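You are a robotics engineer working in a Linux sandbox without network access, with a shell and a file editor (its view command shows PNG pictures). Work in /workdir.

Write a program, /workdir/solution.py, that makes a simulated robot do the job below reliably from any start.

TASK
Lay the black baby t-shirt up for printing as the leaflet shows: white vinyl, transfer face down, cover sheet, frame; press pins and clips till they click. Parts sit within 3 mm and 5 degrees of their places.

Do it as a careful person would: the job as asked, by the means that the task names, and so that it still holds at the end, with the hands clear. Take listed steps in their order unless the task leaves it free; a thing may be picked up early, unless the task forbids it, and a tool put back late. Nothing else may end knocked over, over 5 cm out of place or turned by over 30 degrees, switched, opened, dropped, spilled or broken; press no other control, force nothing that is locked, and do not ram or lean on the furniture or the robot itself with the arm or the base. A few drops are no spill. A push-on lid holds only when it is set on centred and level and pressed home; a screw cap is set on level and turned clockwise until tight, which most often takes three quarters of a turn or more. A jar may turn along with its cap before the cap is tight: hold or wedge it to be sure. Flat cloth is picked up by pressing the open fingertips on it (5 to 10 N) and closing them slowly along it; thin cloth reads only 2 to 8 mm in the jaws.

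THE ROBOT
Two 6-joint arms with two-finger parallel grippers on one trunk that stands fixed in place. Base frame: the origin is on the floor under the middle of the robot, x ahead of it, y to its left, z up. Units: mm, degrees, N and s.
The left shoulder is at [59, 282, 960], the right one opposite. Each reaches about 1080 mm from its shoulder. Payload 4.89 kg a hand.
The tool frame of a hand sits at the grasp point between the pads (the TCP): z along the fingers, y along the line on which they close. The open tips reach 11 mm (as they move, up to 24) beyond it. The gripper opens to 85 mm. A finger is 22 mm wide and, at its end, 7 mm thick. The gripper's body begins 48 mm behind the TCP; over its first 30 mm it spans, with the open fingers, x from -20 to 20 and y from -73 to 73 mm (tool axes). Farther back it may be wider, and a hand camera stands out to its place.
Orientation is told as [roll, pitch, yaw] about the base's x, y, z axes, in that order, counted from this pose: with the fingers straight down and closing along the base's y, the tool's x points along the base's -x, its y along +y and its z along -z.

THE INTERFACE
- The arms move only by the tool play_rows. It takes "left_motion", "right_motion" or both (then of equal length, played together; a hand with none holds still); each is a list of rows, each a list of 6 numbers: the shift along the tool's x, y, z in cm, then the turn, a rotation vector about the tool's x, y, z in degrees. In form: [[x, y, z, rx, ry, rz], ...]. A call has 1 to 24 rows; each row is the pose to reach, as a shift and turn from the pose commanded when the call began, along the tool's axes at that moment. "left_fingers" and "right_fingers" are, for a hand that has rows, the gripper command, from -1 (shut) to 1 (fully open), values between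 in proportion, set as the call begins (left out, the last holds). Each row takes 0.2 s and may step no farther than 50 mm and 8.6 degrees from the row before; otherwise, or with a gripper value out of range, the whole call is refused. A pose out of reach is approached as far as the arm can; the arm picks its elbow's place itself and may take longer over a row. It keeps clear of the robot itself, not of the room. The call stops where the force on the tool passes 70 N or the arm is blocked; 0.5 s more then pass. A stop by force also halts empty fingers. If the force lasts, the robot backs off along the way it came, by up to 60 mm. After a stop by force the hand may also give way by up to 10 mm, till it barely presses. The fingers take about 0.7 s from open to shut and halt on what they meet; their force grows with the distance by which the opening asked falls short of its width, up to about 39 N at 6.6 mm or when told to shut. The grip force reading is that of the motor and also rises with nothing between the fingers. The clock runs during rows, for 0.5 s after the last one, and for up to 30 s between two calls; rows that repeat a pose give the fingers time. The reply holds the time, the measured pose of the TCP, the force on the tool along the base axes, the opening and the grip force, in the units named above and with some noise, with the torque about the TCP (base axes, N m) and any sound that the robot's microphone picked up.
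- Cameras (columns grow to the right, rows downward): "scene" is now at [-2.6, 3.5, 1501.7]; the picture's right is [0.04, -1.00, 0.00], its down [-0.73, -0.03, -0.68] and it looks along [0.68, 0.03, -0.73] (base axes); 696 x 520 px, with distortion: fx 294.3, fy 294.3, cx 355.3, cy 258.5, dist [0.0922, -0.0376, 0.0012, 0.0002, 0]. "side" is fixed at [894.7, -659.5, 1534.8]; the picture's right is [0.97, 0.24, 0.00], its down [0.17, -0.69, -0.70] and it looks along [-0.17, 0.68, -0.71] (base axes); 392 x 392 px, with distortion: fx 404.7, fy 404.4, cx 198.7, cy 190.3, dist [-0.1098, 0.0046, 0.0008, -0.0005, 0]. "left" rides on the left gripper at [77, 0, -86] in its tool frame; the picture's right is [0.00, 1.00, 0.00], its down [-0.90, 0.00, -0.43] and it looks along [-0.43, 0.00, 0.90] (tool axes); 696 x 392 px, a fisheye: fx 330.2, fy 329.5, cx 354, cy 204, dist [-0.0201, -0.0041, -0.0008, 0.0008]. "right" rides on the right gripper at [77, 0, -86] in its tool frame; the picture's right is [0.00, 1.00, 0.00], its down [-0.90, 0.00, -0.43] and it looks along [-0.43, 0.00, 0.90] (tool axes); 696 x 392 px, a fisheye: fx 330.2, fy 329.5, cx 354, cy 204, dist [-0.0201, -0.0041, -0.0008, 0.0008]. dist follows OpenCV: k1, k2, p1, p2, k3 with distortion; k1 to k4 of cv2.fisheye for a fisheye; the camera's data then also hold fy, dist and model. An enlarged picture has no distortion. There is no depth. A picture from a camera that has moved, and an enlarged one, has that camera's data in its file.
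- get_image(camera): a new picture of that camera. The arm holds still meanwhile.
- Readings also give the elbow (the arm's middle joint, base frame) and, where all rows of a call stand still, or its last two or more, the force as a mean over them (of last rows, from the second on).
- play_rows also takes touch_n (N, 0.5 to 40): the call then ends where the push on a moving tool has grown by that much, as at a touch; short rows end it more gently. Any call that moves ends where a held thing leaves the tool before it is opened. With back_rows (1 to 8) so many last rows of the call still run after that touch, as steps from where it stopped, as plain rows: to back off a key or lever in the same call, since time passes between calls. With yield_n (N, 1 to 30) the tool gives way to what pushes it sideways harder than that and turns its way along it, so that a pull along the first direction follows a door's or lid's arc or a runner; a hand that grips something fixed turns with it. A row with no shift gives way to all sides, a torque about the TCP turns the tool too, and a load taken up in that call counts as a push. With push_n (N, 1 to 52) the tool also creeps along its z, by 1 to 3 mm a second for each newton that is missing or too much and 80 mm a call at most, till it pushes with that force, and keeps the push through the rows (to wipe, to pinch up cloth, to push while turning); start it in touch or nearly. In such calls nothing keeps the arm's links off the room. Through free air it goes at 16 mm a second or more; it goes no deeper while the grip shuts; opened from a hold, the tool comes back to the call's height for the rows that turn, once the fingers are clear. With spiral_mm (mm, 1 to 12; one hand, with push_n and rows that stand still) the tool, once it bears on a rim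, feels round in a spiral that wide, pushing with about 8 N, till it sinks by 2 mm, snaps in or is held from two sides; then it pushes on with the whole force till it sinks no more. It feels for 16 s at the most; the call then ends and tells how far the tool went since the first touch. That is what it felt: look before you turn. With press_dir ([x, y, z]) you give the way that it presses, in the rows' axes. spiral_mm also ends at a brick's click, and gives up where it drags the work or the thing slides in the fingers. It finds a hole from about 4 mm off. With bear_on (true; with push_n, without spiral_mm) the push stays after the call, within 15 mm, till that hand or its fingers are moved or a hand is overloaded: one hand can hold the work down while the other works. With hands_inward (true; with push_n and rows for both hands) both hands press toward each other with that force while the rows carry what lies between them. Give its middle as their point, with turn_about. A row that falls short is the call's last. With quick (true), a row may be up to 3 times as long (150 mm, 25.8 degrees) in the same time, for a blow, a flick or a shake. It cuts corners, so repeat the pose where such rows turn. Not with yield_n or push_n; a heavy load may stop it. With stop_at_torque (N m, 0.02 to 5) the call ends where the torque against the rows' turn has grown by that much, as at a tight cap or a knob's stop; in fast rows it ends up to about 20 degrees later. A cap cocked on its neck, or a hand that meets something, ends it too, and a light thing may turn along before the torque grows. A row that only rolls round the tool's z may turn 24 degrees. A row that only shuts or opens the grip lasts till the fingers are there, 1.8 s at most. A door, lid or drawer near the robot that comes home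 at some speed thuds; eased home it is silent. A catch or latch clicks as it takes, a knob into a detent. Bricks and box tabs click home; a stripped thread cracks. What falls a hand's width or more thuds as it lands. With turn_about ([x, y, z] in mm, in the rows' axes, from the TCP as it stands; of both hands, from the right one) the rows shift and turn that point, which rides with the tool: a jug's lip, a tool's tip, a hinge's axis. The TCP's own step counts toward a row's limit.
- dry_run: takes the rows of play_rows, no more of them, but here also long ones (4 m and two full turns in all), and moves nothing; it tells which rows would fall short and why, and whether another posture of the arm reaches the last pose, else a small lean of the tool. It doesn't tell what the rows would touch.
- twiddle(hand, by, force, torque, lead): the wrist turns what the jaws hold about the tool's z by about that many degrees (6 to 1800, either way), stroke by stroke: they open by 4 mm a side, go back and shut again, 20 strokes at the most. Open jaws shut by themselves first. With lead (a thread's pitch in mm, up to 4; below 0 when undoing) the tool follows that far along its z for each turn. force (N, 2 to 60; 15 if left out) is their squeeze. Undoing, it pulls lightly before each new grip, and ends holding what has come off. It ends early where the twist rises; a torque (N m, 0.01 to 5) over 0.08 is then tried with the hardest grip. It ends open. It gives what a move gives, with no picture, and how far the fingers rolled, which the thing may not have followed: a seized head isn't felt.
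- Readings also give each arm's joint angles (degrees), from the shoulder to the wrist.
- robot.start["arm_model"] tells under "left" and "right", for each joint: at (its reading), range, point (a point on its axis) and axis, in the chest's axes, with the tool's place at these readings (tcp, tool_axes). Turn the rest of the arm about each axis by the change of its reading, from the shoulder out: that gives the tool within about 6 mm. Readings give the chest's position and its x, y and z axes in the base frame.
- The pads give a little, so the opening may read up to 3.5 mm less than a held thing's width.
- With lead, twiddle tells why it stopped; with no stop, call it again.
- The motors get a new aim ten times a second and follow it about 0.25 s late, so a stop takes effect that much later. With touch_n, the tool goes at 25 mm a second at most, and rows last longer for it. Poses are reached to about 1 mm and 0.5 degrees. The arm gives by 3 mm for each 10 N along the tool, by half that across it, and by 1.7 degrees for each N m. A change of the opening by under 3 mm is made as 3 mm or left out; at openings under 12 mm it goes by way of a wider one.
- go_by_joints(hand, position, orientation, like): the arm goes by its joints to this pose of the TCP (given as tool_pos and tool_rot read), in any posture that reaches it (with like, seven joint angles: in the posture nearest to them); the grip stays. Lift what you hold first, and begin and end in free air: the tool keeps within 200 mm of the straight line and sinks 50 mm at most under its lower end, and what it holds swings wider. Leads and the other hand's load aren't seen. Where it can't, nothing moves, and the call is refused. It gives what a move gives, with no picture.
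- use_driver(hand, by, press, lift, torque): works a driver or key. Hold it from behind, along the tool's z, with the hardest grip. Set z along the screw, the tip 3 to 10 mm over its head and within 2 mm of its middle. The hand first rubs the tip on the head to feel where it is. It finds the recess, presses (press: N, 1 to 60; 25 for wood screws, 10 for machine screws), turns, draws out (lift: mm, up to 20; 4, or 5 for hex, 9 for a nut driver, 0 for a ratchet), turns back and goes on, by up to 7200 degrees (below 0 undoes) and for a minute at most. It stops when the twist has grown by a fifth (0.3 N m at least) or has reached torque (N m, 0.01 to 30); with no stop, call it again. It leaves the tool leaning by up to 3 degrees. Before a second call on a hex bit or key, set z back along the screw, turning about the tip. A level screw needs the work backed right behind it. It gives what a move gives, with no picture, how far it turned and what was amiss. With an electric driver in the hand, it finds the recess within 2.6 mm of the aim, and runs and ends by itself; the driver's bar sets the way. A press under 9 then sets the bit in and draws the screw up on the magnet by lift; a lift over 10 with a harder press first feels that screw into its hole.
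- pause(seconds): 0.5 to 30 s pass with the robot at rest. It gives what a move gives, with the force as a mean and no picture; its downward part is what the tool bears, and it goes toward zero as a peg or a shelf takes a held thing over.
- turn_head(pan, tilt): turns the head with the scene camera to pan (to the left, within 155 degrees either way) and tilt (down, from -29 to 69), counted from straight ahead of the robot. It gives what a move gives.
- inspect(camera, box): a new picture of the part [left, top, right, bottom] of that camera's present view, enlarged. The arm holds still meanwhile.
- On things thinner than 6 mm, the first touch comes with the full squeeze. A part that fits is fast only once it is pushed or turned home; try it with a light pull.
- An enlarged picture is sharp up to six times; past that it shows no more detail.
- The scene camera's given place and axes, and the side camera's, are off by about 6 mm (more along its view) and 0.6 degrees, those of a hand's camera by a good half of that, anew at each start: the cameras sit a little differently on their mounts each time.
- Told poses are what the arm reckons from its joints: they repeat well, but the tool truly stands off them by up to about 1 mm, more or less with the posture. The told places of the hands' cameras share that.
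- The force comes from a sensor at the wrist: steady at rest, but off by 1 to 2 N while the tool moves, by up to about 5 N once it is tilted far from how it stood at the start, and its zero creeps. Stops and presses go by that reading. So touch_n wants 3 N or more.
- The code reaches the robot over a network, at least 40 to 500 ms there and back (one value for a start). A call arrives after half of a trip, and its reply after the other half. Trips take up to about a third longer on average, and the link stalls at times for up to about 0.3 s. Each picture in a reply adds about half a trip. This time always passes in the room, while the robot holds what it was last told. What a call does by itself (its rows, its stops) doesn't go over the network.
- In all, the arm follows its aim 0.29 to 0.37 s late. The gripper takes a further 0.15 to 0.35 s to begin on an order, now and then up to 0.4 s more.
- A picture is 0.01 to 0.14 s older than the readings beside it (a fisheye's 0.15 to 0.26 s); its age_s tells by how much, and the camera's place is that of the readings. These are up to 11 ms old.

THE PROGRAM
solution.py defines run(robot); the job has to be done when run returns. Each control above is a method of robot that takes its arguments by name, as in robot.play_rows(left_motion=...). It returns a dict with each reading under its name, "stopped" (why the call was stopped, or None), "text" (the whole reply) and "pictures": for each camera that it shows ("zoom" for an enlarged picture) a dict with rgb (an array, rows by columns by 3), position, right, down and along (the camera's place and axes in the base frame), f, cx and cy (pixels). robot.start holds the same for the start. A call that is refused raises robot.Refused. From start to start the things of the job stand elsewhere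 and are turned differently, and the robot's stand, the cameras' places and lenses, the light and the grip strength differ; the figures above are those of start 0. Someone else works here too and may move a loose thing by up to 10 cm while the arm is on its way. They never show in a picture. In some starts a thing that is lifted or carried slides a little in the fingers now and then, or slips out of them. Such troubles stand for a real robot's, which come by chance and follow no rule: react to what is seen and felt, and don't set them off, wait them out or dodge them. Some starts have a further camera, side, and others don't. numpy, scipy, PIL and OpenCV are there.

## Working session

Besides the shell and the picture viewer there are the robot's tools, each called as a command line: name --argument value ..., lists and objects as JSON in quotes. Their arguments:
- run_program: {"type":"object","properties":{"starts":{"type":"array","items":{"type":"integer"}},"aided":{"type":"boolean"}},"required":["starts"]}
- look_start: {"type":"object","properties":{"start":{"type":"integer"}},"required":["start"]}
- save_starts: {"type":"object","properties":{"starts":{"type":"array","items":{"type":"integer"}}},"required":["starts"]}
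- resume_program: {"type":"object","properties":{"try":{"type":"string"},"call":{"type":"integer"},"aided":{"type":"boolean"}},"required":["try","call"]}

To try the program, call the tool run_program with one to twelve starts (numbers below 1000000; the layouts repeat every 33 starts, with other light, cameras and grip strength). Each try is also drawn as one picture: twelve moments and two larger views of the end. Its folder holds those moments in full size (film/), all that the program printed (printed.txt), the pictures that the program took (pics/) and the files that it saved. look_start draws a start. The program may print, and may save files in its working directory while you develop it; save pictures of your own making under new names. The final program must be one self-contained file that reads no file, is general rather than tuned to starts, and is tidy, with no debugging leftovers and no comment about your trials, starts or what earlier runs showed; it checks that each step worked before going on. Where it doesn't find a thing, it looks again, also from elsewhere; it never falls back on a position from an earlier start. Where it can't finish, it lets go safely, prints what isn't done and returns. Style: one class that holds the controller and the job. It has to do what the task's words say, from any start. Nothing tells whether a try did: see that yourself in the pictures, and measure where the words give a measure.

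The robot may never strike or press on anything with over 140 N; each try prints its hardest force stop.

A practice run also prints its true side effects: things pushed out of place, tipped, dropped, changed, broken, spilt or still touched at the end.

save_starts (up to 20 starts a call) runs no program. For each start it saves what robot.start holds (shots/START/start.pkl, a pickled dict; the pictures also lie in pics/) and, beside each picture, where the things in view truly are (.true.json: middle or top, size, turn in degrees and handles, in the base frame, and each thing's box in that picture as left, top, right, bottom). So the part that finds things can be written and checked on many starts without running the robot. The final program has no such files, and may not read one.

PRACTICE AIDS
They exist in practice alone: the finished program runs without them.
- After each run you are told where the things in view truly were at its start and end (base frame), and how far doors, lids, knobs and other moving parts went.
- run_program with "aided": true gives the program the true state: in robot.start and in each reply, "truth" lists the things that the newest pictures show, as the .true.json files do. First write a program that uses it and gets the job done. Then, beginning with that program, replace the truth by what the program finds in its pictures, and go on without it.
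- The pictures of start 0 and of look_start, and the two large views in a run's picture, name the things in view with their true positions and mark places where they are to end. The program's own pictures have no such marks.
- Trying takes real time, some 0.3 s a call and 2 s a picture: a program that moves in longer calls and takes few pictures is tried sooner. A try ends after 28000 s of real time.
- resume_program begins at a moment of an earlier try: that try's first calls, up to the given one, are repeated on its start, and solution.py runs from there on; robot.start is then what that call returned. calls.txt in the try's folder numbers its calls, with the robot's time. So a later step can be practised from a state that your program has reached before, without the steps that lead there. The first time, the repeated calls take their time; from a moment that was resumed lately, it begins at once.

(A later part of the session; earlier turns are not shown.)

```bash
cd /workdir; cat src/30_move.py src/40_see.py
```

```text
    # ------------------------------------------------------------------ moving

    def tool(self, hand):
        """The measured pose of a hand."""
        result = np.eye(4)
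        result[:3, :3] = Rotation.from_euler("xyz", self.state[hand + "_tool_rot"], degrees=True).as_matrix()
        result[:3, 3] = self.state[hand + "_tool_pos"]
        return result @ self.DOWN

    def opening(self, hand):
        return max(self.state[hand + "_width"], 0.0)

    def force(self, hand):
        return np.array(self.state[hand + "_wrist_force"])

    def note(self, reply):
        self.state.update(reply)
        self.heard += " " + reply["text"]
        return reply

    def rows(self, hand, poses, opening=None, **options):
        """One call through these poses; returns why it stopped, if it did."""
        back = np.linalg.inv(self.tool(hand))
        rows = [(self.twist(back @ pose) * [0.1, 0.1, 0.1, 1, 1, 1]).tolist() for pose in poses]
        options[hand + "_motion"] = rows
        if opening is not None:
            options[hand + "_fingers"] = float(np.clip(opening / 42.5 - 1, -1, 1))
        stopped = self.note(self.robot.play_rows(**options))["stopped"]
        if self.held and self.held["hand"] == hand and not self.gripping():
            raise self.Setback(f"the {self.held['name']} left the fingers")
        return stopped

    def set_fingers(self, hand, opening):
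        self.rows(hand, [self.tool(hand)], opening)
        return self.opening(hand)

    def follow(self, hand, path, opening=None):
        """Runs along a finely stepped path, easing in and out; returns why it stopped, if it did."""
        pieces = np.array_split(np.asarray(path), int(np.ceil(len(path) / 36)))
        for piece in pieces:
            count = len(piece)
            picks = sorted({0, count - 1, max(count - 2, 0), *range(0, count, 2)})
            stopped = self.rows(hand, [piece[i] for i in picks] + [piece[-1]] * 2, opening)
            opening = None
            if stopped:
                return stopped
        return None

    def line(self, hand, goal, opening=None, step=12.0):
        return self.follow(hand, self.blend(self.tool(hand), goal, step=step), opening)

    def settle(self, hand, goal, within=0.5):
        """Comes to a nearby pose and corrects what the joints' friction leaves over."""
        for _ in range(4):
            error = self.twist(np.linalg.inv(self.tool(hand)) @ goal)
            aside = np.linalg.norm((goal[:3, 3] - self.tool(hand)[:3, 3]) * [1, 1, 0.5])
            if aside < within and np.linalg.norm(error[3:]) < 0.7 * within:
                return None
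            stopped = self.line(hand, goal, step=6.0)
            if stopped:
                return stopped
            within *= 1.2
        return None

    def feel(self, hand, goal, force=4.0, step=1.5):
        """Creeps toward a pose till something is touched; returns why it stopped, if it did."""
        path = self.blend(self.tool(hand), goal, step=step)
        for piece in np.array_split(path, int(np.ceil(len(path) / 22))):
            stopped = self.rows(hand, list(piece) + [piece[-1]], touch_n=force)
            if stopped:
                return stopped
        return None

    def load(self):
        """Balls that fill the held thing, in the tool frame."""
        if self.held is None:
            return None
        balls = self.filling(self.held["name"], 25.0)
        return np.c_[self.apply(self.held["pose"], balls[:, :3]), balls[:, 3]]

    def route(self, hand, start, goal, opening, load=None, without=()):
        """A free path between two poses that are clear of the table's things, or None."""
        clutter = self.clutter(*without)
        ends = self.room(hand, [start, goal], opening, clutter, load)
        if ends[1] < 0:
            return None

        def placed(position, turned):
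            result = turned.copy()
            result[:3, 3] = position
            return result

        here, there = start[:3, 3], goal[:3, 3]
        high = max(here[2], there[2])
        middle = (here + there) / 2
        centre = middle if self.table is None else self.apply(self.table, (-130, 40 * self.SIDE[hand], 0))
        hubs = [(*middle[:2], high), (*centre[:2], high), (*centre[:2], high + 70),
                (*((centre + middle) / 2)[:2], high + 30), (600, 200 * self.SIDE[hand], 1040)]
        plans = [[], [placed(there, start)], [placed(here, goal)]]
        plans += [[placed((*here[:2], z), start), placed((*there[:2], z), goal)] for z in (high, high + 35)]
        plans += [[placed(hub, start), placed(hub, goal)] for hub in hubs]
        for hub in hubs[1:]:
            upright = [self.tool_pose(hub, self.yaw_of(pose @ self.DOWN)) for pose in (start, goal)]
            plans += [[placed(hub, upright[0]), placed(hub, upright[1])]] if load is None else []
        best = (min(6.0, ends.min() - 1.5), None)
        for stops, long_way in itertools.product(plans, (False, True)):
            poses = [start, *stops, goal]
            turns = [abs((self.yaw_of(b @ self.DOWN) - self.yaw_of(a @ self.DOWN) + 180) % 360 - 180)
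                     for a, b in zip(poses, poses[1:])]
            path = np.concatenate([self.blend(a, b, long_way and i == np.argmax(turns))
                                   for i, (a, b) in enumerate(zip(poses, poses[1:]))])
            spare, roll, _, _ = self.arm(hand, path)
            if np.abs(np.diff(np.r_[self.arm(hand, start[None])[1], roll])).max() > 90 or spare.min() < -3:
                continue
            gap = self.room(hand, path, opening, clutter, load)
            astray = np.cumprod(gap <= -100).astype(bool) & (ends[0] <= -100)
            least = gap[~astray].min()
            if least > max(best[0], -20):
                best = (least + 1, path)
                if least > min(14.0, ends.min() - 1.5):
                    break
        return best[1]

    def travel(self, hand, goal, opening=None):
        """Takes a hand through free air to a pose, with the other out of its way."""
        other = self.HANDS[1 - self.HANDS.index(hand)]
        if goal[0, 3] > 480:
            self.park(other)
        mine = self.held if self.held and self.held["hand"] == hand else None
        wide = max(self.opening(hand), opening or 0.0)
        for _ in range(3):
            path = self.route(hand, self.tool(hand), goal, wide, self.load() if mine else None,
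                              (mine["name"],) if mine else ())
            if path is None:
                raise RuntimeError(f"no free way for the {hand} hand")
            self.follow(hand, path, opening)
            if np.linalg.norm(self.tool(hand)[:3, 3] - goal[:3, 3]) < 4:
                return
        raise RuntimeError(f"the {hand} hand does not get to its place")

    def park(self, hand):
        rest = self.tool_pose((420, 400 * self.SIDE[hand], 1040), 0)
        if np.linalg.norm(self.tool(hand)[:3, 3] - rest[:3, 3]) > 20:
            self.travel(hand, rest)

    # ------------------------------------------------------------------ pictures

    def picture(self, hand, points=None):
        """An enlarged picture from a hand's camera that takes in these points, or its whole view."""
        box = [0, 0, 696, 392]
        if points is not None:
            lens = self.lenses[hand]
            rays = self.apply(np.linalg.inv(self.tool(hand) @ self.LENS @ self.lens_error[hand]), points)
            aside = np.maximum(np.hypot(rays[:, 0], rays[:, 1]), 1e-6)
            pixels = rays[:, :2] * (lens["f"] * np.arctan2(aside, rays[:, 2]) / aside)[:, None]
            pixels += [lens["cx"], lens["cy"]]
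            middle = np.clip((pixels.min(0) + pixels.max(0)) / 2, [60, 20], [636, 372])
            half = max(np.abs(pixels - middle).max(), 58)
            wide = min(half, 348)
            middle[0] = np.clip(middle[0], wide, 696 - wide)
            high = min(half, middle[1], 392 - middle[1])
            box = [int(v) for v in (*(middle - [wide, high]), *(middle + [wide, high]))]
        view = self.enlarged(hand, box)
        told = view["told"]
        told[:3, 3] = self.tool(hand)[:3, 3] + told[:3, :3] @ self.LENS[:3, :3].T @ self.LENS[:3, 3]
        view["fingers"] = self.finger_mask(view, self.tool(hand), self.opening(hand))
        return view

    def enlarged(self, camera, box):
        shot = self.robot.inspect(camera=camera, box=box)["pictures"]["zoom"]
        told = self.pose(shot["position"])
        told[:3, :3] = Rotation.from_matrix(np.array([shot["right"], shot["down"], shot["along"]]).T).as_matrix()
        return dict(hand=camera, told=told, f=shot["f"], centre=np.array([shot["cx"], shot["cy"]]),
                    tones=self.tones(shot["rgb"]), fingers=np.zeros(shot["rgb"].shape[:2], np.uint8))

    @staticmethod
    def tones(rgb):
        logs = np.log(cv2.GaussianBlur(np.asarray(rgb, np.float32), (0, 0), 0.8) + 4)
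        return np.dstack([logs[..., 0] - logs[..., 1], logs[..., 2] - logs[..., 1], logs.mean(2)])

    def camera(self, view):
        return view["told"] @ self.lens_error[view["hand"]]

    def project(self, view, points, camera=None):
        """Pixels and depths of points."""
        camera = self.camera(view) if camera is None else camera
        rays = (points - camera[:3, 3]) @ camera[:3, :3]
        depth = np.maximum(rays[..., 2], 1.0)
        return rays[..., :2] / depth[..., None] * view["f"] + view["centre"], depth

    def sample(self, view, points):
        """Tones at a 2-D array of points, and which of them the picture shows."""
        pixels = self.project(view, points)[0].astype(np.float32)
        size = np.array(view["tones"].shape[1::-1])
        inside = np.all((pixels > 2) & (pixels < size - 3), axis=-1)
        pixels = np.clip(pixels, -9, 2000)
        tones = cv2.remap(view["tones"], pixels[..., 0], pixels[..., 1], cv2.INTER_LINEAR)
        hidden = cv2.remap(view["fingers"], pixels[..., 0], pixels[..., 1], cv2.INTER_NEAREST)
        return tones, inside & (hidden == 0)

    def finger_mask(self, view, tool, opening):
        """Where the hand's own gripper covers the picture."""
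        mask = np.zeros(view["tones"].shape[:2], np.uint8)
        balls = self.gripper(opening)
        balls = balls[(balls[:, 0] < 50) & (balls[:, 2] > -100)]
        camera = self.camera(view)
        ring = np.linspace(0, 2 * np.pi, 12, endpoint=False)
        for centre, radius in zip(self.apply(tool, balls[:, :3]), balls[:, 3] + 1.8):
            ray = (centre - camera[:3, 3]) / np.linalg.norm(centre - camera[:3, 3])
            first = np.cross(ray, camera[:3, 0])
            first /= np.linalg.norm(first)
            rim = centre + radius * (np.outer(np.cos(ring), first) + np.outer(np.sin(ring), np.cross(ray, first)))
            cv2.fillConvexPoly(mask, np.clip(self.project(view, rim)[0], -9000, 9000).astype(np.int32), 1)
        return mask

    @staticmethod
    def screened(eye, points, solids):
        """Which points lie behind one of the solids, seen from the eye."""
        solids = np.reshape(solids, (-1, 16))
        turns, half = solids[:, :9].reshape(-1, 3, 3), solids[:, None, 12:15]
        start = (eye - solids[:, None, 9:12]) @ turns
        way = (points - eye) @ turns + 1e-9
        near, far = (-half - start) / way, (half - start) / way
        enter, leave = np.minimum(near, far).max(2), np.maximum(near, far).min(2)
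        return np.any((enter < leave - 0.002) & (enter < 0.99) & (leave > 0), axis=0)

    @staticmethod
    def shadowed(eye, grid, solids):
        """The same for a level grid of points."""
        mask = np.zeros(grid.shape[:2], np.uint8)
        origin, step = grid[0, 0], grid[0, 1, 0] - grid[0, 0, 0]
        for row in solids:
            corners = (list(itertools.product((-1, 1), repeat=3)) * row[12:15]) @ row[:9].reshape(3, 3).T + row[9:12]
            if corners[:, 2].max() > origin[2] - 2 and corners[:, 2].min() < eye[2]:
                drop = eye[2] - np.clip(corners[:, 2:], origin[2], eye[2] - 10)
                cast = eye[:2] + (corners[:, :2] - eye[:2]) * (eye[2] - origin[2]) / drop
                cv2.fillConvexPoly(mask, cv2.convexHull(np.round((cast - origin[:2]) / step).astype(np.int32)), 1)
        return mask > 0

    def plan_view(self, views, middle, half, step, screens=()):
        """The pictures redrawn from above on a level plane: points, tones and what is seen."""
        xs, ys = (np.arange(-int(h / step), int(h / step) + 1) * step for h in np.broadcast_to(half, 2))
        grid = np.dstack([*np.meshgrid(xs, ys), np.zeros((len(ys), len(xs)))]) + middle
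        tones = np.zeros(grid.shape, np.float32)
        best = np.zeros(grid.shape[:2])
        for view in views:
            colours, seen = self.sample(view, grid)
            eye = self.camera(view)[:3, 3]
            seen &= ~self.shadowed(eye, grid, screens)
            worth = seen * view["f"] / np.linalg.norm(grid - eye, axis=2) ** 3
            better = worth > best
            tones[better] = (colours - self.wood_tone(view))[better]
            best = np.maximum(best, worth)
        return grid, tones, best > 0

    def wood_tone(self, view):
        """The table's tone in a picture, which stands for its light and colour cast."""
        if "wood" not in view:
            tones = view["tones"][::6, ::6].reshape(-1, 3)
            known = self.wood.get(view["hand"])
            view["wood"] = (self.commonest(tones, self.WOOD, (0.2, 0.12, 0.08, 0.05)) if known is None
                            else self.commonest(tones, known, (0.1, 0.05, 0.05)))
        return view["wood"]

    @staticmethod
    def commonest(tones, tone, widths):
        """The commonest tone whose hue lies near a given one."""
        for width in widths:
            near = np.linalg.norm(tones[:, :2] - tone[:2], axis=1) < width
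            if near.mean() > 0.03:
                tone = np.r_[np.median(tones[near, :2], axis=0), np.percentile(tones[near, 2], 60)]
        return np.array(tone)

    def coloured(self, tones, *names):
        """Where the nearest of the known colours is one of those named."""
        known = np.array(list(self.COLOURS.values()), np.float32)
        distance = np.sum(((tones[..., None, :] - known) * np.float32([1, 1, 0.35])) ** 2, axis=-1)
        return np.isin(distance.argmin(-1), [list(self.COLOURS).index(name) for name in names])

    def match(self, grid, evidence, patches, yaws):
        """The level pose at which patches (weight, box), drawn in turn, agree best with the evidence."""
        step = grid[0, 1, 0] - grid[0, 0, 0]
        corners = [np.array([(x0, y0), (x1, y0), (x1, y1), (x0, y1)], float) for _, (x0, x1, y0, y1) in patches]
        pad = int(np.linalg.norm(np.vstack(corners), axis=1).max() / step) + 2
        padded = np.pad(evidence.astype(np.float32), pad)
        best = (-np.inf, None)
        for yaw in yaws:
            stencil = np.zeros((2 * pad + 1, 2 * pad + 1), np.float32)
            turn = self.level(0, 0, 0, yaw)[:2, :2]
            for (weight, _), points in zip(patches, corners):
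                cv2.fillConvexPoly(stencil, np.round((points @ turn.T / step + pad) * 16).astype(np.int32),
                                   weight, shift=4)
            _, score, _, (column, row) = cv2.minMaxLoc(cv2.matchTemplate(padded, stencil, cv2.TM_CCORR))
            score /= np.abs(stencil).sum()
            if score > best[0]:
                best = (score, self.level(*grid[row, column], yaw))
        return best

    @staticmethod
    @functools.cache
    def rim(plates, holes, step):
        """Points (x, y, outward x, outward y) on the outline of joined plates and their holes."""
        points = []
        for x0, x1, y0, y1 in plates:
            xs = np.linspace(x0 + 1.2, x1 - 1.2, int((x1 - x0) / step) + 1)
            ys = np.linspace(y0 + 1.2, y1 - 1.2, int((y1 - y0) / step) + 1)
            points += [(x, y, 0, out) for x in xs for y, out in ((y0, -1), (y1, 1))]
            points += [(x, y, out, 0) for y in ys for x, out in ((x0, -1), (x1, 1))]
        points = [(x, y, nx, ny) for x, y, nx, ny in points
                  if not any(x0 < x + nx < x1 and y0 < y + ny < y1 for x0, x1, y0, y1 in plates)]
        ring = np.linspace(0, 2 * np.pi, 20, endpoint=False)
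        points += [(x + r * np.cos(a), y + r * np.sin(a), -np.cos(a), -np.sin(a)) for x, y, r in holes for a in ring]
        return np.array(points, float)

    @classmethod
    def plate_edges(cls, eye, plates, holes, bottom, top, step=2.5):
        """Rows (point, outward, along) on the outline that plates show to an eye."""
        x, y, nx, ny = cls.rim(tuple(plates), tuple(holes), step).T
        facing = (eye[0] - x) * nx + (eye[1] - y) * ny > 0
        return np.c_[x, y, np.where(facing, bottom, top), nx, ny, 0 * x, -ny, nx, 0 * x]

    @classmethod
    def tab_edges(cls, eye, tab):
        """The same for the upright of a tab."""
        x, y, turn, width, gauge, top = tab
        frame = cls.level(x, y, 0, turn)
        own_eye = cls.apply(np.linalg.inv(frame), eye)
        back = -np.sign(own_eye[1]) * gauge / 2
        rows = [(at, back, top, 0, 0, 1, 1, 0, 0) for at in np.arange(1 - width / 2, width / 2, 2)]
        rows += [(s * width / 2, back if s * own_eye[0] > width / 2 else -back, z, s, 0, 0, 0, 0, 1)
                 for s in (-1, 1) for z in np.arange(7, top, 2)]
        rows = np.array(rows).reshape(-1, 3, 3) @ frame[:3, :3].T
        return rows.reshape(-1, 9) + np.r_[frame[:3, 3], np.zeros(6)]

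    @staticmethod
    def turned_edges(eye, profile):
        """The same for a round part with a profile of (height, radius)."""
        up = np.array([0, 0, 1.0])
        sight = eye - up * profile[-1][0] / 2
        sight /= np.linalg.norm(sight)
        side = np.cross(up, sight) / np.hypot(*sight[:2])
        rows = []
        for (z0, r0), (z1, r1) in zip(profile, profile[1:]):
            count = int((z1 - z0) * np.hypot(*sight[:2]))
            for share, s in itertools.product((np.arange(count) + 0.5) / max(count, 1), (-1, 1)):
                along = s * (r1 - r0) * side + (z1 - z0) * up
                rows.append(np.r_[s * (r0 + share * (r1 - r0)) * side + (z0 + share * (z1 - z0)) * up,
                                  s * side, along / np.linalg.norm(along)])
        for (z, radius), end in ((profile[0], -1), (profile[-1], 1)):
            for angle in np.linspace(0.3, np.pi - 0.3, int(2.5 * radius)):
                radial = np.cos(angle) * side - np.sign(end * sight[2]) * np.sin(angle) * np.cross(side, up)
                along = np.cross(up, radial)
                outward = np.cross(sight, along)
                outward *= np.sign(outward @ (radial + end * up)) / np.linalg.norm(outward)
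                rows.append(np.r_[radius * radial + z * up, outward, along])
        return np.array(rows)

    def outline(self, name, eye):
        """The edges by which a thing's pose is measured, seen from an eye in the thing's frame."""
        kind = self.kind(name)
        if kind in self.ROUND:
            return self.turned_edges(eye, self.ROUND[kind])
        if kind == "platen":
            return np.vstack([self.plate_edges(eye, [self.PLATEN], [], -12.0, 0.0, 4.0),
                              self.plate_edges(eye, [], [(x, y, 4.0) for x, y in self.PIN_HOLES], 0.0, 0.0)])
        if kind == "block":
            return np.vstack([self.plate_edges(eye, [self.BLOCK[:4]], [], *self.BLOCK[4:]),
                              self.plate_edges(eye, [], self.BLOCK_HOLES, self.BLOCK[5], self.BLOCK[5])])
        part = self.FLAT[kind]
        return np.vstack([self.plate_edges(eye, part["plates"], part["holes"], 0.0, part["thick"])]
                         + [self.tab_edges(eye, tab) for tab in part["tabs"]])

    def trace(self, view, name, pose, window, screens):
        """Seeks each edge point along its normal: own points, pixels found, their normals and strengths."""
        eye = self.camera(view)[:3, 3]
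        edges = self.outline(name, self.apply(np.linalg.inv(pose), eye))
        own = edges[:, :3]
        points = self.apply(pose, own)
        outward, along = edges[:, 3:6] @ pose[:3, :3].T, edges[:, 6:] @ pose[:3, :3].T
        pixel = np.median(np.linalg.norm(points - eye, axis=1)) / view["f"]
        step = max(0.6 * pixel, window / 30)
        offsets = np.arange(-int(window / step) - 3, int(window / step) + 4) * step
        strip = points[:, None] + offsets[None, :, None] * outward[:, None]
        samples = [self.sample(view, strip + side * along[:, None]) for side in (-0.5, 0, 0.5)]
        tones = np.mean([tones for tones, _ in samples], axis=0)
        tones *= [1, 1, 0 if self.kind(name) in self.ROUND else 0.5]
        seen = samples[1][1].all(1) & ~self.screened(eye, points, screens)
        if self.kind(name) in self.FLAT:
            seen &= ~self.screened(eye, points, self.shape(name, pose)[len(self.FLAT[name]["plates"]):])
        slope = np.linalg.norm(tones[:, 3:] + tones[:, 2:-1] - tones[:, 1:-2] - tones[:, :-3], axis=2) / 2
        places = offsets[1:-2] + step / 2
        peak = (slope[:, 1:-1] >= slope[:, :-2]) & (slope[:, 1:-1] >= slope[:, 2:])
        worth = peak * np.sqrt(slope[:, 1:-1]) * np.exp(-0.7 * (places[1:-1] / window) ** 2)
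        index, each = worth.argmax(1) + 1, np.arange(len(own))
        before, strength, after = slope[each, index - 1], slope[each, index], slope[each, index + 1]
        fine = np.clip(0.5 * (after - before) / np.maximum(2 * strength - before - after, 1e-6), -0.5, 0.5)
        found = points + (places[index] + fine * step)[:, None] * outward
        pixels = self.project(view, found)[0]
        tangent = self.project(view, found + along)[0] - pixels
        normals = tangent[:, ::-1] * [1, -1] / np.maximum(np.linalg.norm(tangent, axis=1), 1e-9)[:, None]
        strength = np.clip((strength - 0.02) / 0.04, 0, 1) * peak.any(1)
        return own[seen], pixels[seen], normals[seen], strength[seen]

    def fit(self, views, name, pose, doubt, windows=(5, 3, 1.5, 1), screens=(), calibrate=False):
        """Fits a thing's edges to pictures, from a pose with this doubt about each of its six freedoms.

        Returns the pose and the share of the edges in view that lie where it puts them. With
        calibrate, the error of the camera's mount is fitted too.
        """
        hand = views[0]["hand"]
        doubt = np.r_[doubt, [4, 4, 5, 0.4, 0.4, 0.4] if calibrate else []]
        first, change = pose, np.zeros(len(doubt))
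        if calibrate:
            change[6:] = self.twist(self.lens_error[hand])
        share = 0.0
        for window in windows:
            traces = [self.trace(view, name, pose, window, screens) for view in views]
            strength = np.concatenate([trace[3] for trace in traces])
            if strength.sum() < 12:
                return pose, 0.0

            def misfit(values):
                placed, errors = first @ self.pose(values[:3], values[3:6]), []
                for view, (own, pixels, normals, _) in zip(views, traces):
                    camera = view["told"] @ self.pose(values[6:9], values[9:]) if calibrate else None
                    at, depth = self.project(view, self.apply(placed, own), camera)
                    errors.append(np.sum((at - pixels) * normals, axis=1) * depth / view["f"])
                return np.concatenate(errors)

            errors = misfit(change)
            slopes = np.stack([(misfit(change + 0.01 * unit) - errors) / 0.01 for unit in np.eye(len(doubt))], 1)
            move = np.zeros(len(doubt))
            for scale in np.geomspace(window / 2, max(window / 8, 0.2), 8):
                weight = strength / (1 + ((errors + slopes @ move) / scale) ** 2) ** 2
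                normal = slopes.T @ (slopes * weight[:, None]) + np.diag(doubt ** -2.0)
                move = np.linalg.solve(normal, -slopes.T @ (weight * errors) - change / doubt ** 2)
            change += move
            pose = first @ self.pose(change[:3], change[3:6])
            if calibrate:
                self.lens_error[hand] = self.pose(change[6:9], change[9:])
            pixel = max(np.linalg.norm(self.camera(v)[:3, 3] - pose[:3, 3]) / v["f"] for v in views)
            share = float(np.mean((np.abs(misfit(change)) < max(0.5, 0.8 * pixel)) & (strength > 0.3)))
        return pose, share
```

```bash
cd /workdir; cat src/50_find.py src/55_spot.py
```

```text
    # ------------------------------------------------------------------ finding the workplace

    def viewpoints(self, hand, points, distances, asides=((-14, 0), (2, 0)), leans=(-25, -10, 5, 20), rolls=(0,)):
        """Free tool poses whose camera faces the points, and the share of the points that each sees."""
        target = points.mean(0)
        heading = np.degrees(np.arctan2(target[1] - 420 * self.SIDE[hand], target[0] - 60))
        poses = []
        for yaw, lean, roll, distance, (down, right) in itertools.product(
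                range(-90, 91, 30), leans, rolls, distances, asides):
            pose = self.tool_pose((0, 0, 0), heading + yaw, lean, roll)
            camera = pose @ self.LENS
            ray = camera[:3, :3] @ np.r_[np.tan(np.radians([right, down])), 1]
            poses.append(self.shifted(pose, target - distance * ray / np.linalg.norm(ray) - camera[:3, 3]))
        poses = np.array(poses)
        poses = poses[poses[:, 2, 3] > self.table[2, 3] + 115]
        poses = poses[self.room(hand, poses, 85.0) > 12]
        balls = self.gripper(85.0)
        balls = balls[(balls[:, 0] < 50) & (balls[:, 3] > 3)]
        centres = self.apply(np.linalg.inv(self.LENS), balls[:, :3])
        screens = np.vstack([self.furniture, self.shape("platen", self.things["platen"])[:1]])
        shares = []
        for camera in poses @ self.LENS:
            rays = self.apply(np.linalg.inv(camera), points)
            rays /= np.linalg.norm(rays, axis=1, keepdims=True)
            covered = np.sum(centres ** 2, 1) - (rays @ centres.T) ** 2 < (balls[:, 3] + 3) ** 2
            inside = (rays[:, 2] > 0.66) & (rays[:, 1] > -0.62)
            shares.append(np.mean(inside & ~covered.any(1) & ~self.screened(camera[:3, 3], points, screens)))
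        return poses, np.array(shares)

    def look(self, points, hands=HANDS, distance=260.0, unlike=()):
        """A picture of the points from as straight above as a hand gets, and not from near earlier ones."""
        options = []
        for hand in hands:
            poses, shares = self.viewpoints(hand, points, (distance, distance * 1.25))
            for pose, share in zip(poses, shares):
                eye = (pose @ self.LENS)[:3, 3]
                sight = eye - points.mean(0)
                slant = np.degrees(np.arctan2(np.hypot(*sight[:2]), sight[2]))
                way = self.twist(np.linalg.inv(self.tool(hand)) @ pose)
                cost = 150 * (1 - share) + slant + 0.1 * np.linalg.norm(sight)
                cost += 0.02 * np.linalg.norm(way[:3]) + 0.04 * np.linalg.norm(way[3:])
                cost += sum(max(0.0, 130 - np.linalg.norm(eye - view["told"][:3, 3])) for view in unlike)
                options.append((cost, hand, pose))
        for _, hand, pose in sorted(options, key=lambda option: option[0])[:12]:
            if self.route(hand, self.tool(hand), pose, 85.0) is not None:
                self.travel(hand, pose, 85.0)
                return self.picture(hand, points)
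        raise RuntimeError("found no place to look from")

    def patch(self, pose, box, count=5):
        """A grid of points over a box (x0, x1, y0, y1) in a pose's frame."""
        xs, ys = np.meshgrid(np.linspace(*box[:2], count), np.linspace(*box[2:], count))
        return self.apply(pose, np.c_[xs.ravel(), ys.ravel(), np.zeros(count ** 2)])

    @staticmethod
    def grown(box, by):
        return (box[0] - by, box[1] + by, box[2] - by, box[3] + by)

    def spot_platen(self, view):
        """The rough pose of the platen in a wide picture, or None."""
        view["wood"] = np.zeros(3)
        grid, tones, seen = self.plan_view([view], (800, 0, self.TABLE_HEIGHT + self.PLATEN_HEIGHT), (330, 420), 3.0)
        tones -= self.commonest(tones[seen], self.WOOD, (0.25, 0.15, 0.1, 0.06))
        evidence = seen * (1.0 * self.coloured(tones, "platen", "shirt") - self.coloured(tones, "table", "shade"))
        score, platen = self.match(grid, evidence, [(-1, self.grown(self.PLATEN, 28)), (1, self.PLATEN)],
                                   range(-135, -44, 3))
        if score < 0.6:
            return None
        return self.fit([view], "platen", platen, [8, 8, 0.1, 0.1, 0.1, 4], (10, 7, 5))[0]

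    def set_platen(self, platen):
        """Notes the platen's pose and, from it, that of the table to which it is fixed."""
        self.things["platen"] = platen
        table = platen @ self.level(*self.TABLE_FROM_PLATEN)
        table[2, 3] = platen[2, 3] - self.PLATEN_HEIGHT
        self.set_table(table)

    def find_workplace(self):
        """Looks over the room with the head, the hands held aside, then measures the platen with each hand."""
        for hand in self.HANDS:
            self.line(hand, self.raised(self.tool(hand), max(0.0, 1050 - self.tool(hand)[2, 3])), 85.0)
            self.park(hand)
        for pan, tilt in ((0, 45), (-12, 52), (12, 38), (0, 58)):
            self.note(self.robot.turn_head(pan=pan, tilt=tilt))
            platen = self.spot_platen(self.enlarged("scene", [168, 80, 528, 440]))
            if platen is not None:
                self.set_platen(platen)
                if all(self.calibrate(hand) for hand in ("right", "left")):
                    return
                for hand in self.HANDS:
                    self.park(hand)
        raise RuntimeError("the platen was not found")

    def calibration_poses(self, hand, count=7):
        """Views of the platen that between them tell the most about the camera's mount."""
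        corners = self.patch(self.things["platen"], self.grown(self.PLATEN, 6), 3)
        poses, shares = self.viewpoints(hand, corners, (215, 300), ((-14, 0), (-8, 18), (-8, -18)),
                                        (-28, -8, 12, 28), (-18, 0, 18))
        poses = poses[shares >= min(0.99, np.sort(shares)[-3 * count])]
        slopes = []
        for camera in poses @ self.LENS:
            rays = self.apply(np.linalg.inv(camera), corners)
            rows = []
            for ray, corner in zip(rays, corners - corners.mean(0)):
                for aside in np.linalg.svd(ray[None])[2][1:]:
                    outer = camera[:3, :3] @ aside
                    rows.append(np.r_[outer, np.cross(corner, outer)[2] / 57.3, aside, np.cross(ray, aside) / 57.3])
            slopes.append(np.array(rows).T @ np.array(rows))
        known = np.diag(np.array([20, 20, 20, 5, 4, 4, 5, 0.4, 0.4, 0.4]) ** -2.0)
        chosen = []
        for _ in range(count):
            gains = np.linalg.slogdet(known + np.array(slopes))[1]
            gains[chosen] = -np.inf
            chosen.append(int(gains.argmax()))
            known = known + slopes[chosen[-1]]
        return sorted(poses[chosen], key=lambda pose: self.yaw_of(pose @ self.DOWN))

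    def calibrate(self, hand):
        """Measures the platen as this arm reckons it, together with the error of its camera's mount."""
        rough = self.things["platen"]
        views = []
        for pose in self.calibration_poses(hand):
            if self.route(hand, self.tool(hand), pose, 85.0) is not None:
                self.travel(hand, pose, 85.0)
                views.append(self.picture(hand, self.patch(rough, self.grown(self.PLATEN, 25))))
        self.wood[hand] = np.median([self.wood_tone(view) for view in views], axis=0)
        rough = self.level(*rough[:3, 3], self.yaw_of(rough))
        grid, tones, seen = self.plan_view(views, rough[:3, 3], 190, 2.0)
        evidence = seen * (2.0 * self.coloured(tones, "platen", "shirt") - 1)
        rough = self.match(grid, evidence, [(-1, self.grown(self.PLATEN, 15)), (1, self.PLATEN)],
                           self.yaw_of(rough) + np.arange(-4, 5, 2))[1]
        platen, share = self.fit(views, "platen", rough, [15, 15, 4, 0.05, 0.05, 4], (10, 7, 4, 3, 2, 1.2, 1.2),
                                 calibrate=True)
        self.share = share
        if share < 0.6 or len(views) < 4:
            return False
        self.platen[hand] = self.level(*platen[:3, 3], self.yaw_of(platen))
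        self.set_platen(self.platen[hand])
        return True

    def survey(self, unlike=()):
        """Pictures of the whole table top."""
        regions = [("left", (-300, -20, 20, 349)), ("left", (-20, 260, 60, 349)), ("left", (-300, -120, -150, 150)),
                   ("right", (-60, 166, -150, 150)), ("right", (-60, 166, -349, -60)), ("right", (-300, -20, -349, -20))]
        return [self.look(self.patch(self.table, box), (hand,), 310.0, unlike) for hand, box in regions]

    # ------------------------------------------------------------------ finding the parts

    def screens(self, *without, margin=0.0):
        """The solids that may hide a thing: the furniture and all other things."""
        rows = self.clutter(*without)
        rows[:, 12:15] += margin
        return np.vstack([self.furniture, rows])

    def table_plan(self, views, near, span, step, screens, height=0.0):
        """A plan view of the table's top round a point, or of all of it."""
        middle = self.table[:3, 3] if near is None else np.r_[near[:2], self.table[2, 3]]
        grid, tones, seen = self.plan_view(views, middle + (0, 0, height), self.TABLE_HALF if near is None else span,
                                           step, screens)
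        inside = np.abs(self.apply(np.linalg.inv(self.table), grid)[..., :2]) < np.subtract(self.TABLE_HALF, 2)
        return grid, tones, seen & inside.all(2)

    def spot_flat(self, name, views, near=None):
        """The pose of a flat part that lies on the table, or None."""
        screens = self.screens(name)
        grid, tones, seen = self.table_plan(views, near, 230, 2.0, screens, 7.0 if name == "shirt" else 1.0)
        part = self.FLAT[name]
        plates = part["plates"] if name == "frame" else part["plates"][:1]
        patches = [(-1, self.grown(plate, 8)) for plate in plates] + [(1, plate) for plate in plates]
        if name in ("vinyl", "transfer"):
            patches.append((0, (-35, 35, -35, 35)))
        if name == "shirt":
            patches = [(weight, self.grown(self.CLOTH, by)) for weight, by in ((-1, 16), (0, 8), (1, 0))]
        evidence = seen * (2.0 * self.coloured(tones, "red" if name == "pad" else name) - 1)
        middle = self.level(0, np.mean([box[2:] for _, box in patches]), 0)
        centred = [(weight, np.subtract(box, [0, 0, middle[1, 3], middle[1, 3]])) for weight, box in patches]
        score, rough = self.match(grid, evidence, centred, range(0, 180, 3))
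        rough[2, 3] = self.table[2, 3]
        self.scores = [score]
        if score < 0.3:
            return None
        around = self.patch(rough, (-105, 105, -105, 105))[None]
        view = max(views, key=lambda view: self.sample(view, around)[1].mean() ** 2 * view["f"]
                   / np.linalg.norm(view["told"][:3, 3] - rough[:3, 3]) ** 2)
        fits = []
        for turn in (0, 90, 180, 270) if name == "shirt" else (0, 180):
            pose = rough @ self.level(0, 0, 0, turn) @ np.linalg.inv(middle)
            self.dbg.append(('rough', name, pose))
            pose, share = self.fit([view], name, pose, [3, 3, 0.5, 0.02, 0.02, 2], (4.5, 3, 2, 1.5), screens)
            fits.append((share + self.tab_seen(name, view, pose), share, pose))
        self.scores += [x for fit in fits for x in fit[:2]]
        _, share, pose = max(fits, key=lambda fit: fit[0])
        return pose if share > (0.2 if name == "shirt" else 0.4) else None

    def tab_seen(self, name, view, pose):
        """How well a picture bears out the tab's place: by its hue, or by the edges of the shirt's board."""
        if name == "shirt":
            own, pixels, normals, strength = self.trace(view, name, pose, 2.0, ())
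            error = np.abs(np.sum((self.project(view, self.apply(pose, own))[0] - pixels) * normals, axis=1))
            jutting = (np.abs(own[:, 0]) > 64) | (own[:, 1] > 96)
            return np.sum(strength[jutting] * (error[jutting] < 2)) / max(jutting.sum(), 1)
        x, y, turn, width, _, top = self.FLAT[name]["tabs"][0]
        across, up = np.meshgrid(np.linspace(-0.4, 0.4, 5) * width, np.linspace(0.1, 0.8, 4) * top)
        tones, seen = self.sample(view, self.apply(pose @ self.level(x, y, 0, turn), np.dstack([across, 0 * up, up])))
        hue = np.array(self.COLOURS["red" if name == "pad" else name][:2])
        return np.mean(np.where(seen, (tones - self.wood_tone(view))[..., :2] @ hue > 0.4 * hue @ hue, 0.5))

    def spot_block(self, views):
        """The pose of the wooden pin block, by its two dark holes, or None."""
        screens = self.screens("block", margin=3.0)
        best = (0.3, None)
        for view in views:
            grid, tones, seen = self.table_plan([view], None, None, 1.5, screens, self.BLOCK[5])
            dark = cv2.morphologyEx(tones[..., 2], cv2.MORPH_BLACKHAT, np.ones((9, 9), np.uint8))
            count, _, stats, centres = cv2.connectedComponentsWithStats(np.uint8(seen & (dark > 0.5)))
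            holes = [grid[0, 0] + 1.5 * np.r_[centres[i], 0] for i in range(1, count)
                     if stats[i, 4] > 6 and stats[i, 2:4].max() < 10]
            for one, other in itertools.combinations(holes, 2):
                if abs(np.linalg.norm(one - other) - 2 * self.BLOCK_HOLES[1][0]) < 4:
                    rough = self.level(*(one + other)[:2] / 2, self.table[2, 3],
                                       np.degrees(np.arctan2(*(one - other)[1::-1])))
                    pose, share = self.fit([view], "block", rough, [2, 2, 0.5, 0.02, 0.02, 3], (3, 1.5), screens)
                    best = max(best, (share, pose), key=lambda option: option[0])
        self.scores = [best[0]]
        return best[1]

    def sighted(self, view, point, height):
        """The point at a height that lies before a point of the table in a picture."""
        eye = self.camera(view)[:3, 3]
        return point + (eye - point) * height / (eye[2] - point[2])

    def lying_pin(self, middle, heading):
        """The pose of a pin that rests on its collar and its tip."""
        return self.level(*middle[:2], self.table[2, 3], heading) @ self.resting("pin")

    @staticmethod
    def likeness(kind, tones):
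        """How much tones are like a clip's red or a pin's bare metal."""
        return tones[..., 0] / 0.7 if kind == "clip" else (tones[..., 1] - tones[..., 0] / 2) / 0.22

    def collar_seen(self, view, pose):
        """How much more metal shows beside the pin at its collar than at the like place near its tip."""
        eye = self.apply(np.linalg.inv(pose), self.camera(view)[:3, 3])
        side = np.array([-eye[1], eye[0], 0]) / np.hypot(*eye[:2])
        collar = np.array([s * r * side + (0, 0, z) for s in (-1, 1) for r in (4.7, 5.5) for z in (12, 13.5, 15)])
        points = np.stack([collar, collar * [1, 1, -1] + (0, 0, self.PIN_LENGTH)])
        metal = self.likeness("pin", self.sample(view, self.apply(pose, points))[0]).mean(1)
        return metal[0] - metal[1]

    def spot_small(self, kind, view, without, near=None, span=60):
        """Pins or clips on the table in one picture, as (merit, pose)."""
        screens = self.screens(*without, margin=1.5)
        grid, tones, seen = self.table_plan([view], near, span, 1.0, screens)
        like = np.float32(self.likeness(kind, tones))
        if kind == "pin":
            like = cv2.morphologyEx(like * seen, cv2.MORPH_TOPHAT, np.ones((21, 21), np.uint8))
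        evidence = seen * np.clip(4 * like - 2, -1, 1)
        heat = cv2.GaussianBlur(np.float32(evidence > 0), (0, 0), 4)
        found = []
        for _ in range(8):
            _, peak, _, (column, row) = cv2.minMaxLoc(heat)
            if peak < 0.35:
                break
            part = np.s_[max(row - 42, 0):row + 43, max(column - 42, 0):column + 43]
            cv2.circle(heat, (column, row), 14, 0, -1)
            if kind == "clip":
                rough = self.level(*self.sighted(view, grid[row, column], self.CLIP_HEIGHT / 2)[:2], self.table[2, 3])
                pose, merit = self.fit([view], kind, rough, [5, 5, 0.05, 0.02, 0.02, 0.02], (5, 3, 1.5, 1), screens)
                found += [(merit * peak, pose)] * bool(merit > 0.4)
                continue
            merit, rough = self.match(grid[part], evidence[part], self.PIN_PATCHES, range(0, 180, 4))
            core = np.abs(self.apply(np.linalg.inv(rough), grid)[..., :2] / (22, 2.5)).max(2) < 1
            heat[cv2.dilate(np.uint8(core), np.ones((11, 11))) > 0] = 0
            if merit > 0.55 and evidence[core].mean() > 0.3:
                middle = self.sighted(view, rough[:3, 3], 6.5)
                fits = [self.fit([view], kind, self.lying_pin(middle, self.yaw_of(rough) + turn),
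                                 [0.1, 2, 3, 4, 0.1, 0.02], (2.5, 1.5, 1), screens)[0] for turn in (0, 180)]
                self.scores = [self.collar_seen(view, fit) for fit in fits]
                found.append((merit, max(fits, key=lambda fit: self.collar_seen(view, fit))))
                self.dbg.append(('   pin', [merit, evidence[core].mean(), *middle[:2], *self.scores]))
        return found

    def middle(self, name, pose):
        """The middle of a thing."""
        kind = self.kind(name)
        if kind in self.ROUND:
            return self.apply(pose, (0, 0, self.ROUND[kind][-1][0] / 2))
        return self.apply(pose, (0, np.mean(self.FLAT[kind]["plates"][0][2:]) if kind in ("pad", "shirt") else 0, 0))

    def take_stock(self, views):
        """Finds every part that isn't laid yet; returns the names of those not found."""
        loose = [name for name in self.PARTS if name not in self.laid]
        for name in loose + ["block"]:
            self.things.pop(name, None)
        for name in [name for name in loose if name in self.FLAT]:
            pose = self.spot_flat(name, views)
            self.dbg.append((name, self.scores))
            if pose is not None:
                self.things[name] = pose
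        for kind in ("clip", "pin"):
            found = sorted((item for view in views for item in self.spot_small(kind, view, ())), key=lambda item: -item[0])
            self.dbg.append((kind, [(round(m, 2), *self.middle(kind, p)[:2].round()) for m, p in found]))
            names, taken = [name for name in loose if self.kind(name) == kind], []
            for _, pose in found:
                middle = self.middle(kind, pose)
                if names and all(np.linalg.norm(middle - other) > 12 for other in taken):
                    taken.append(middle)
                    self.things[names.pop(0)] = pose
        block = self.spot_block(views)
        if block is not None:
            self.things["block"] = block
        return [name for name in loose if name not in self.things]
```

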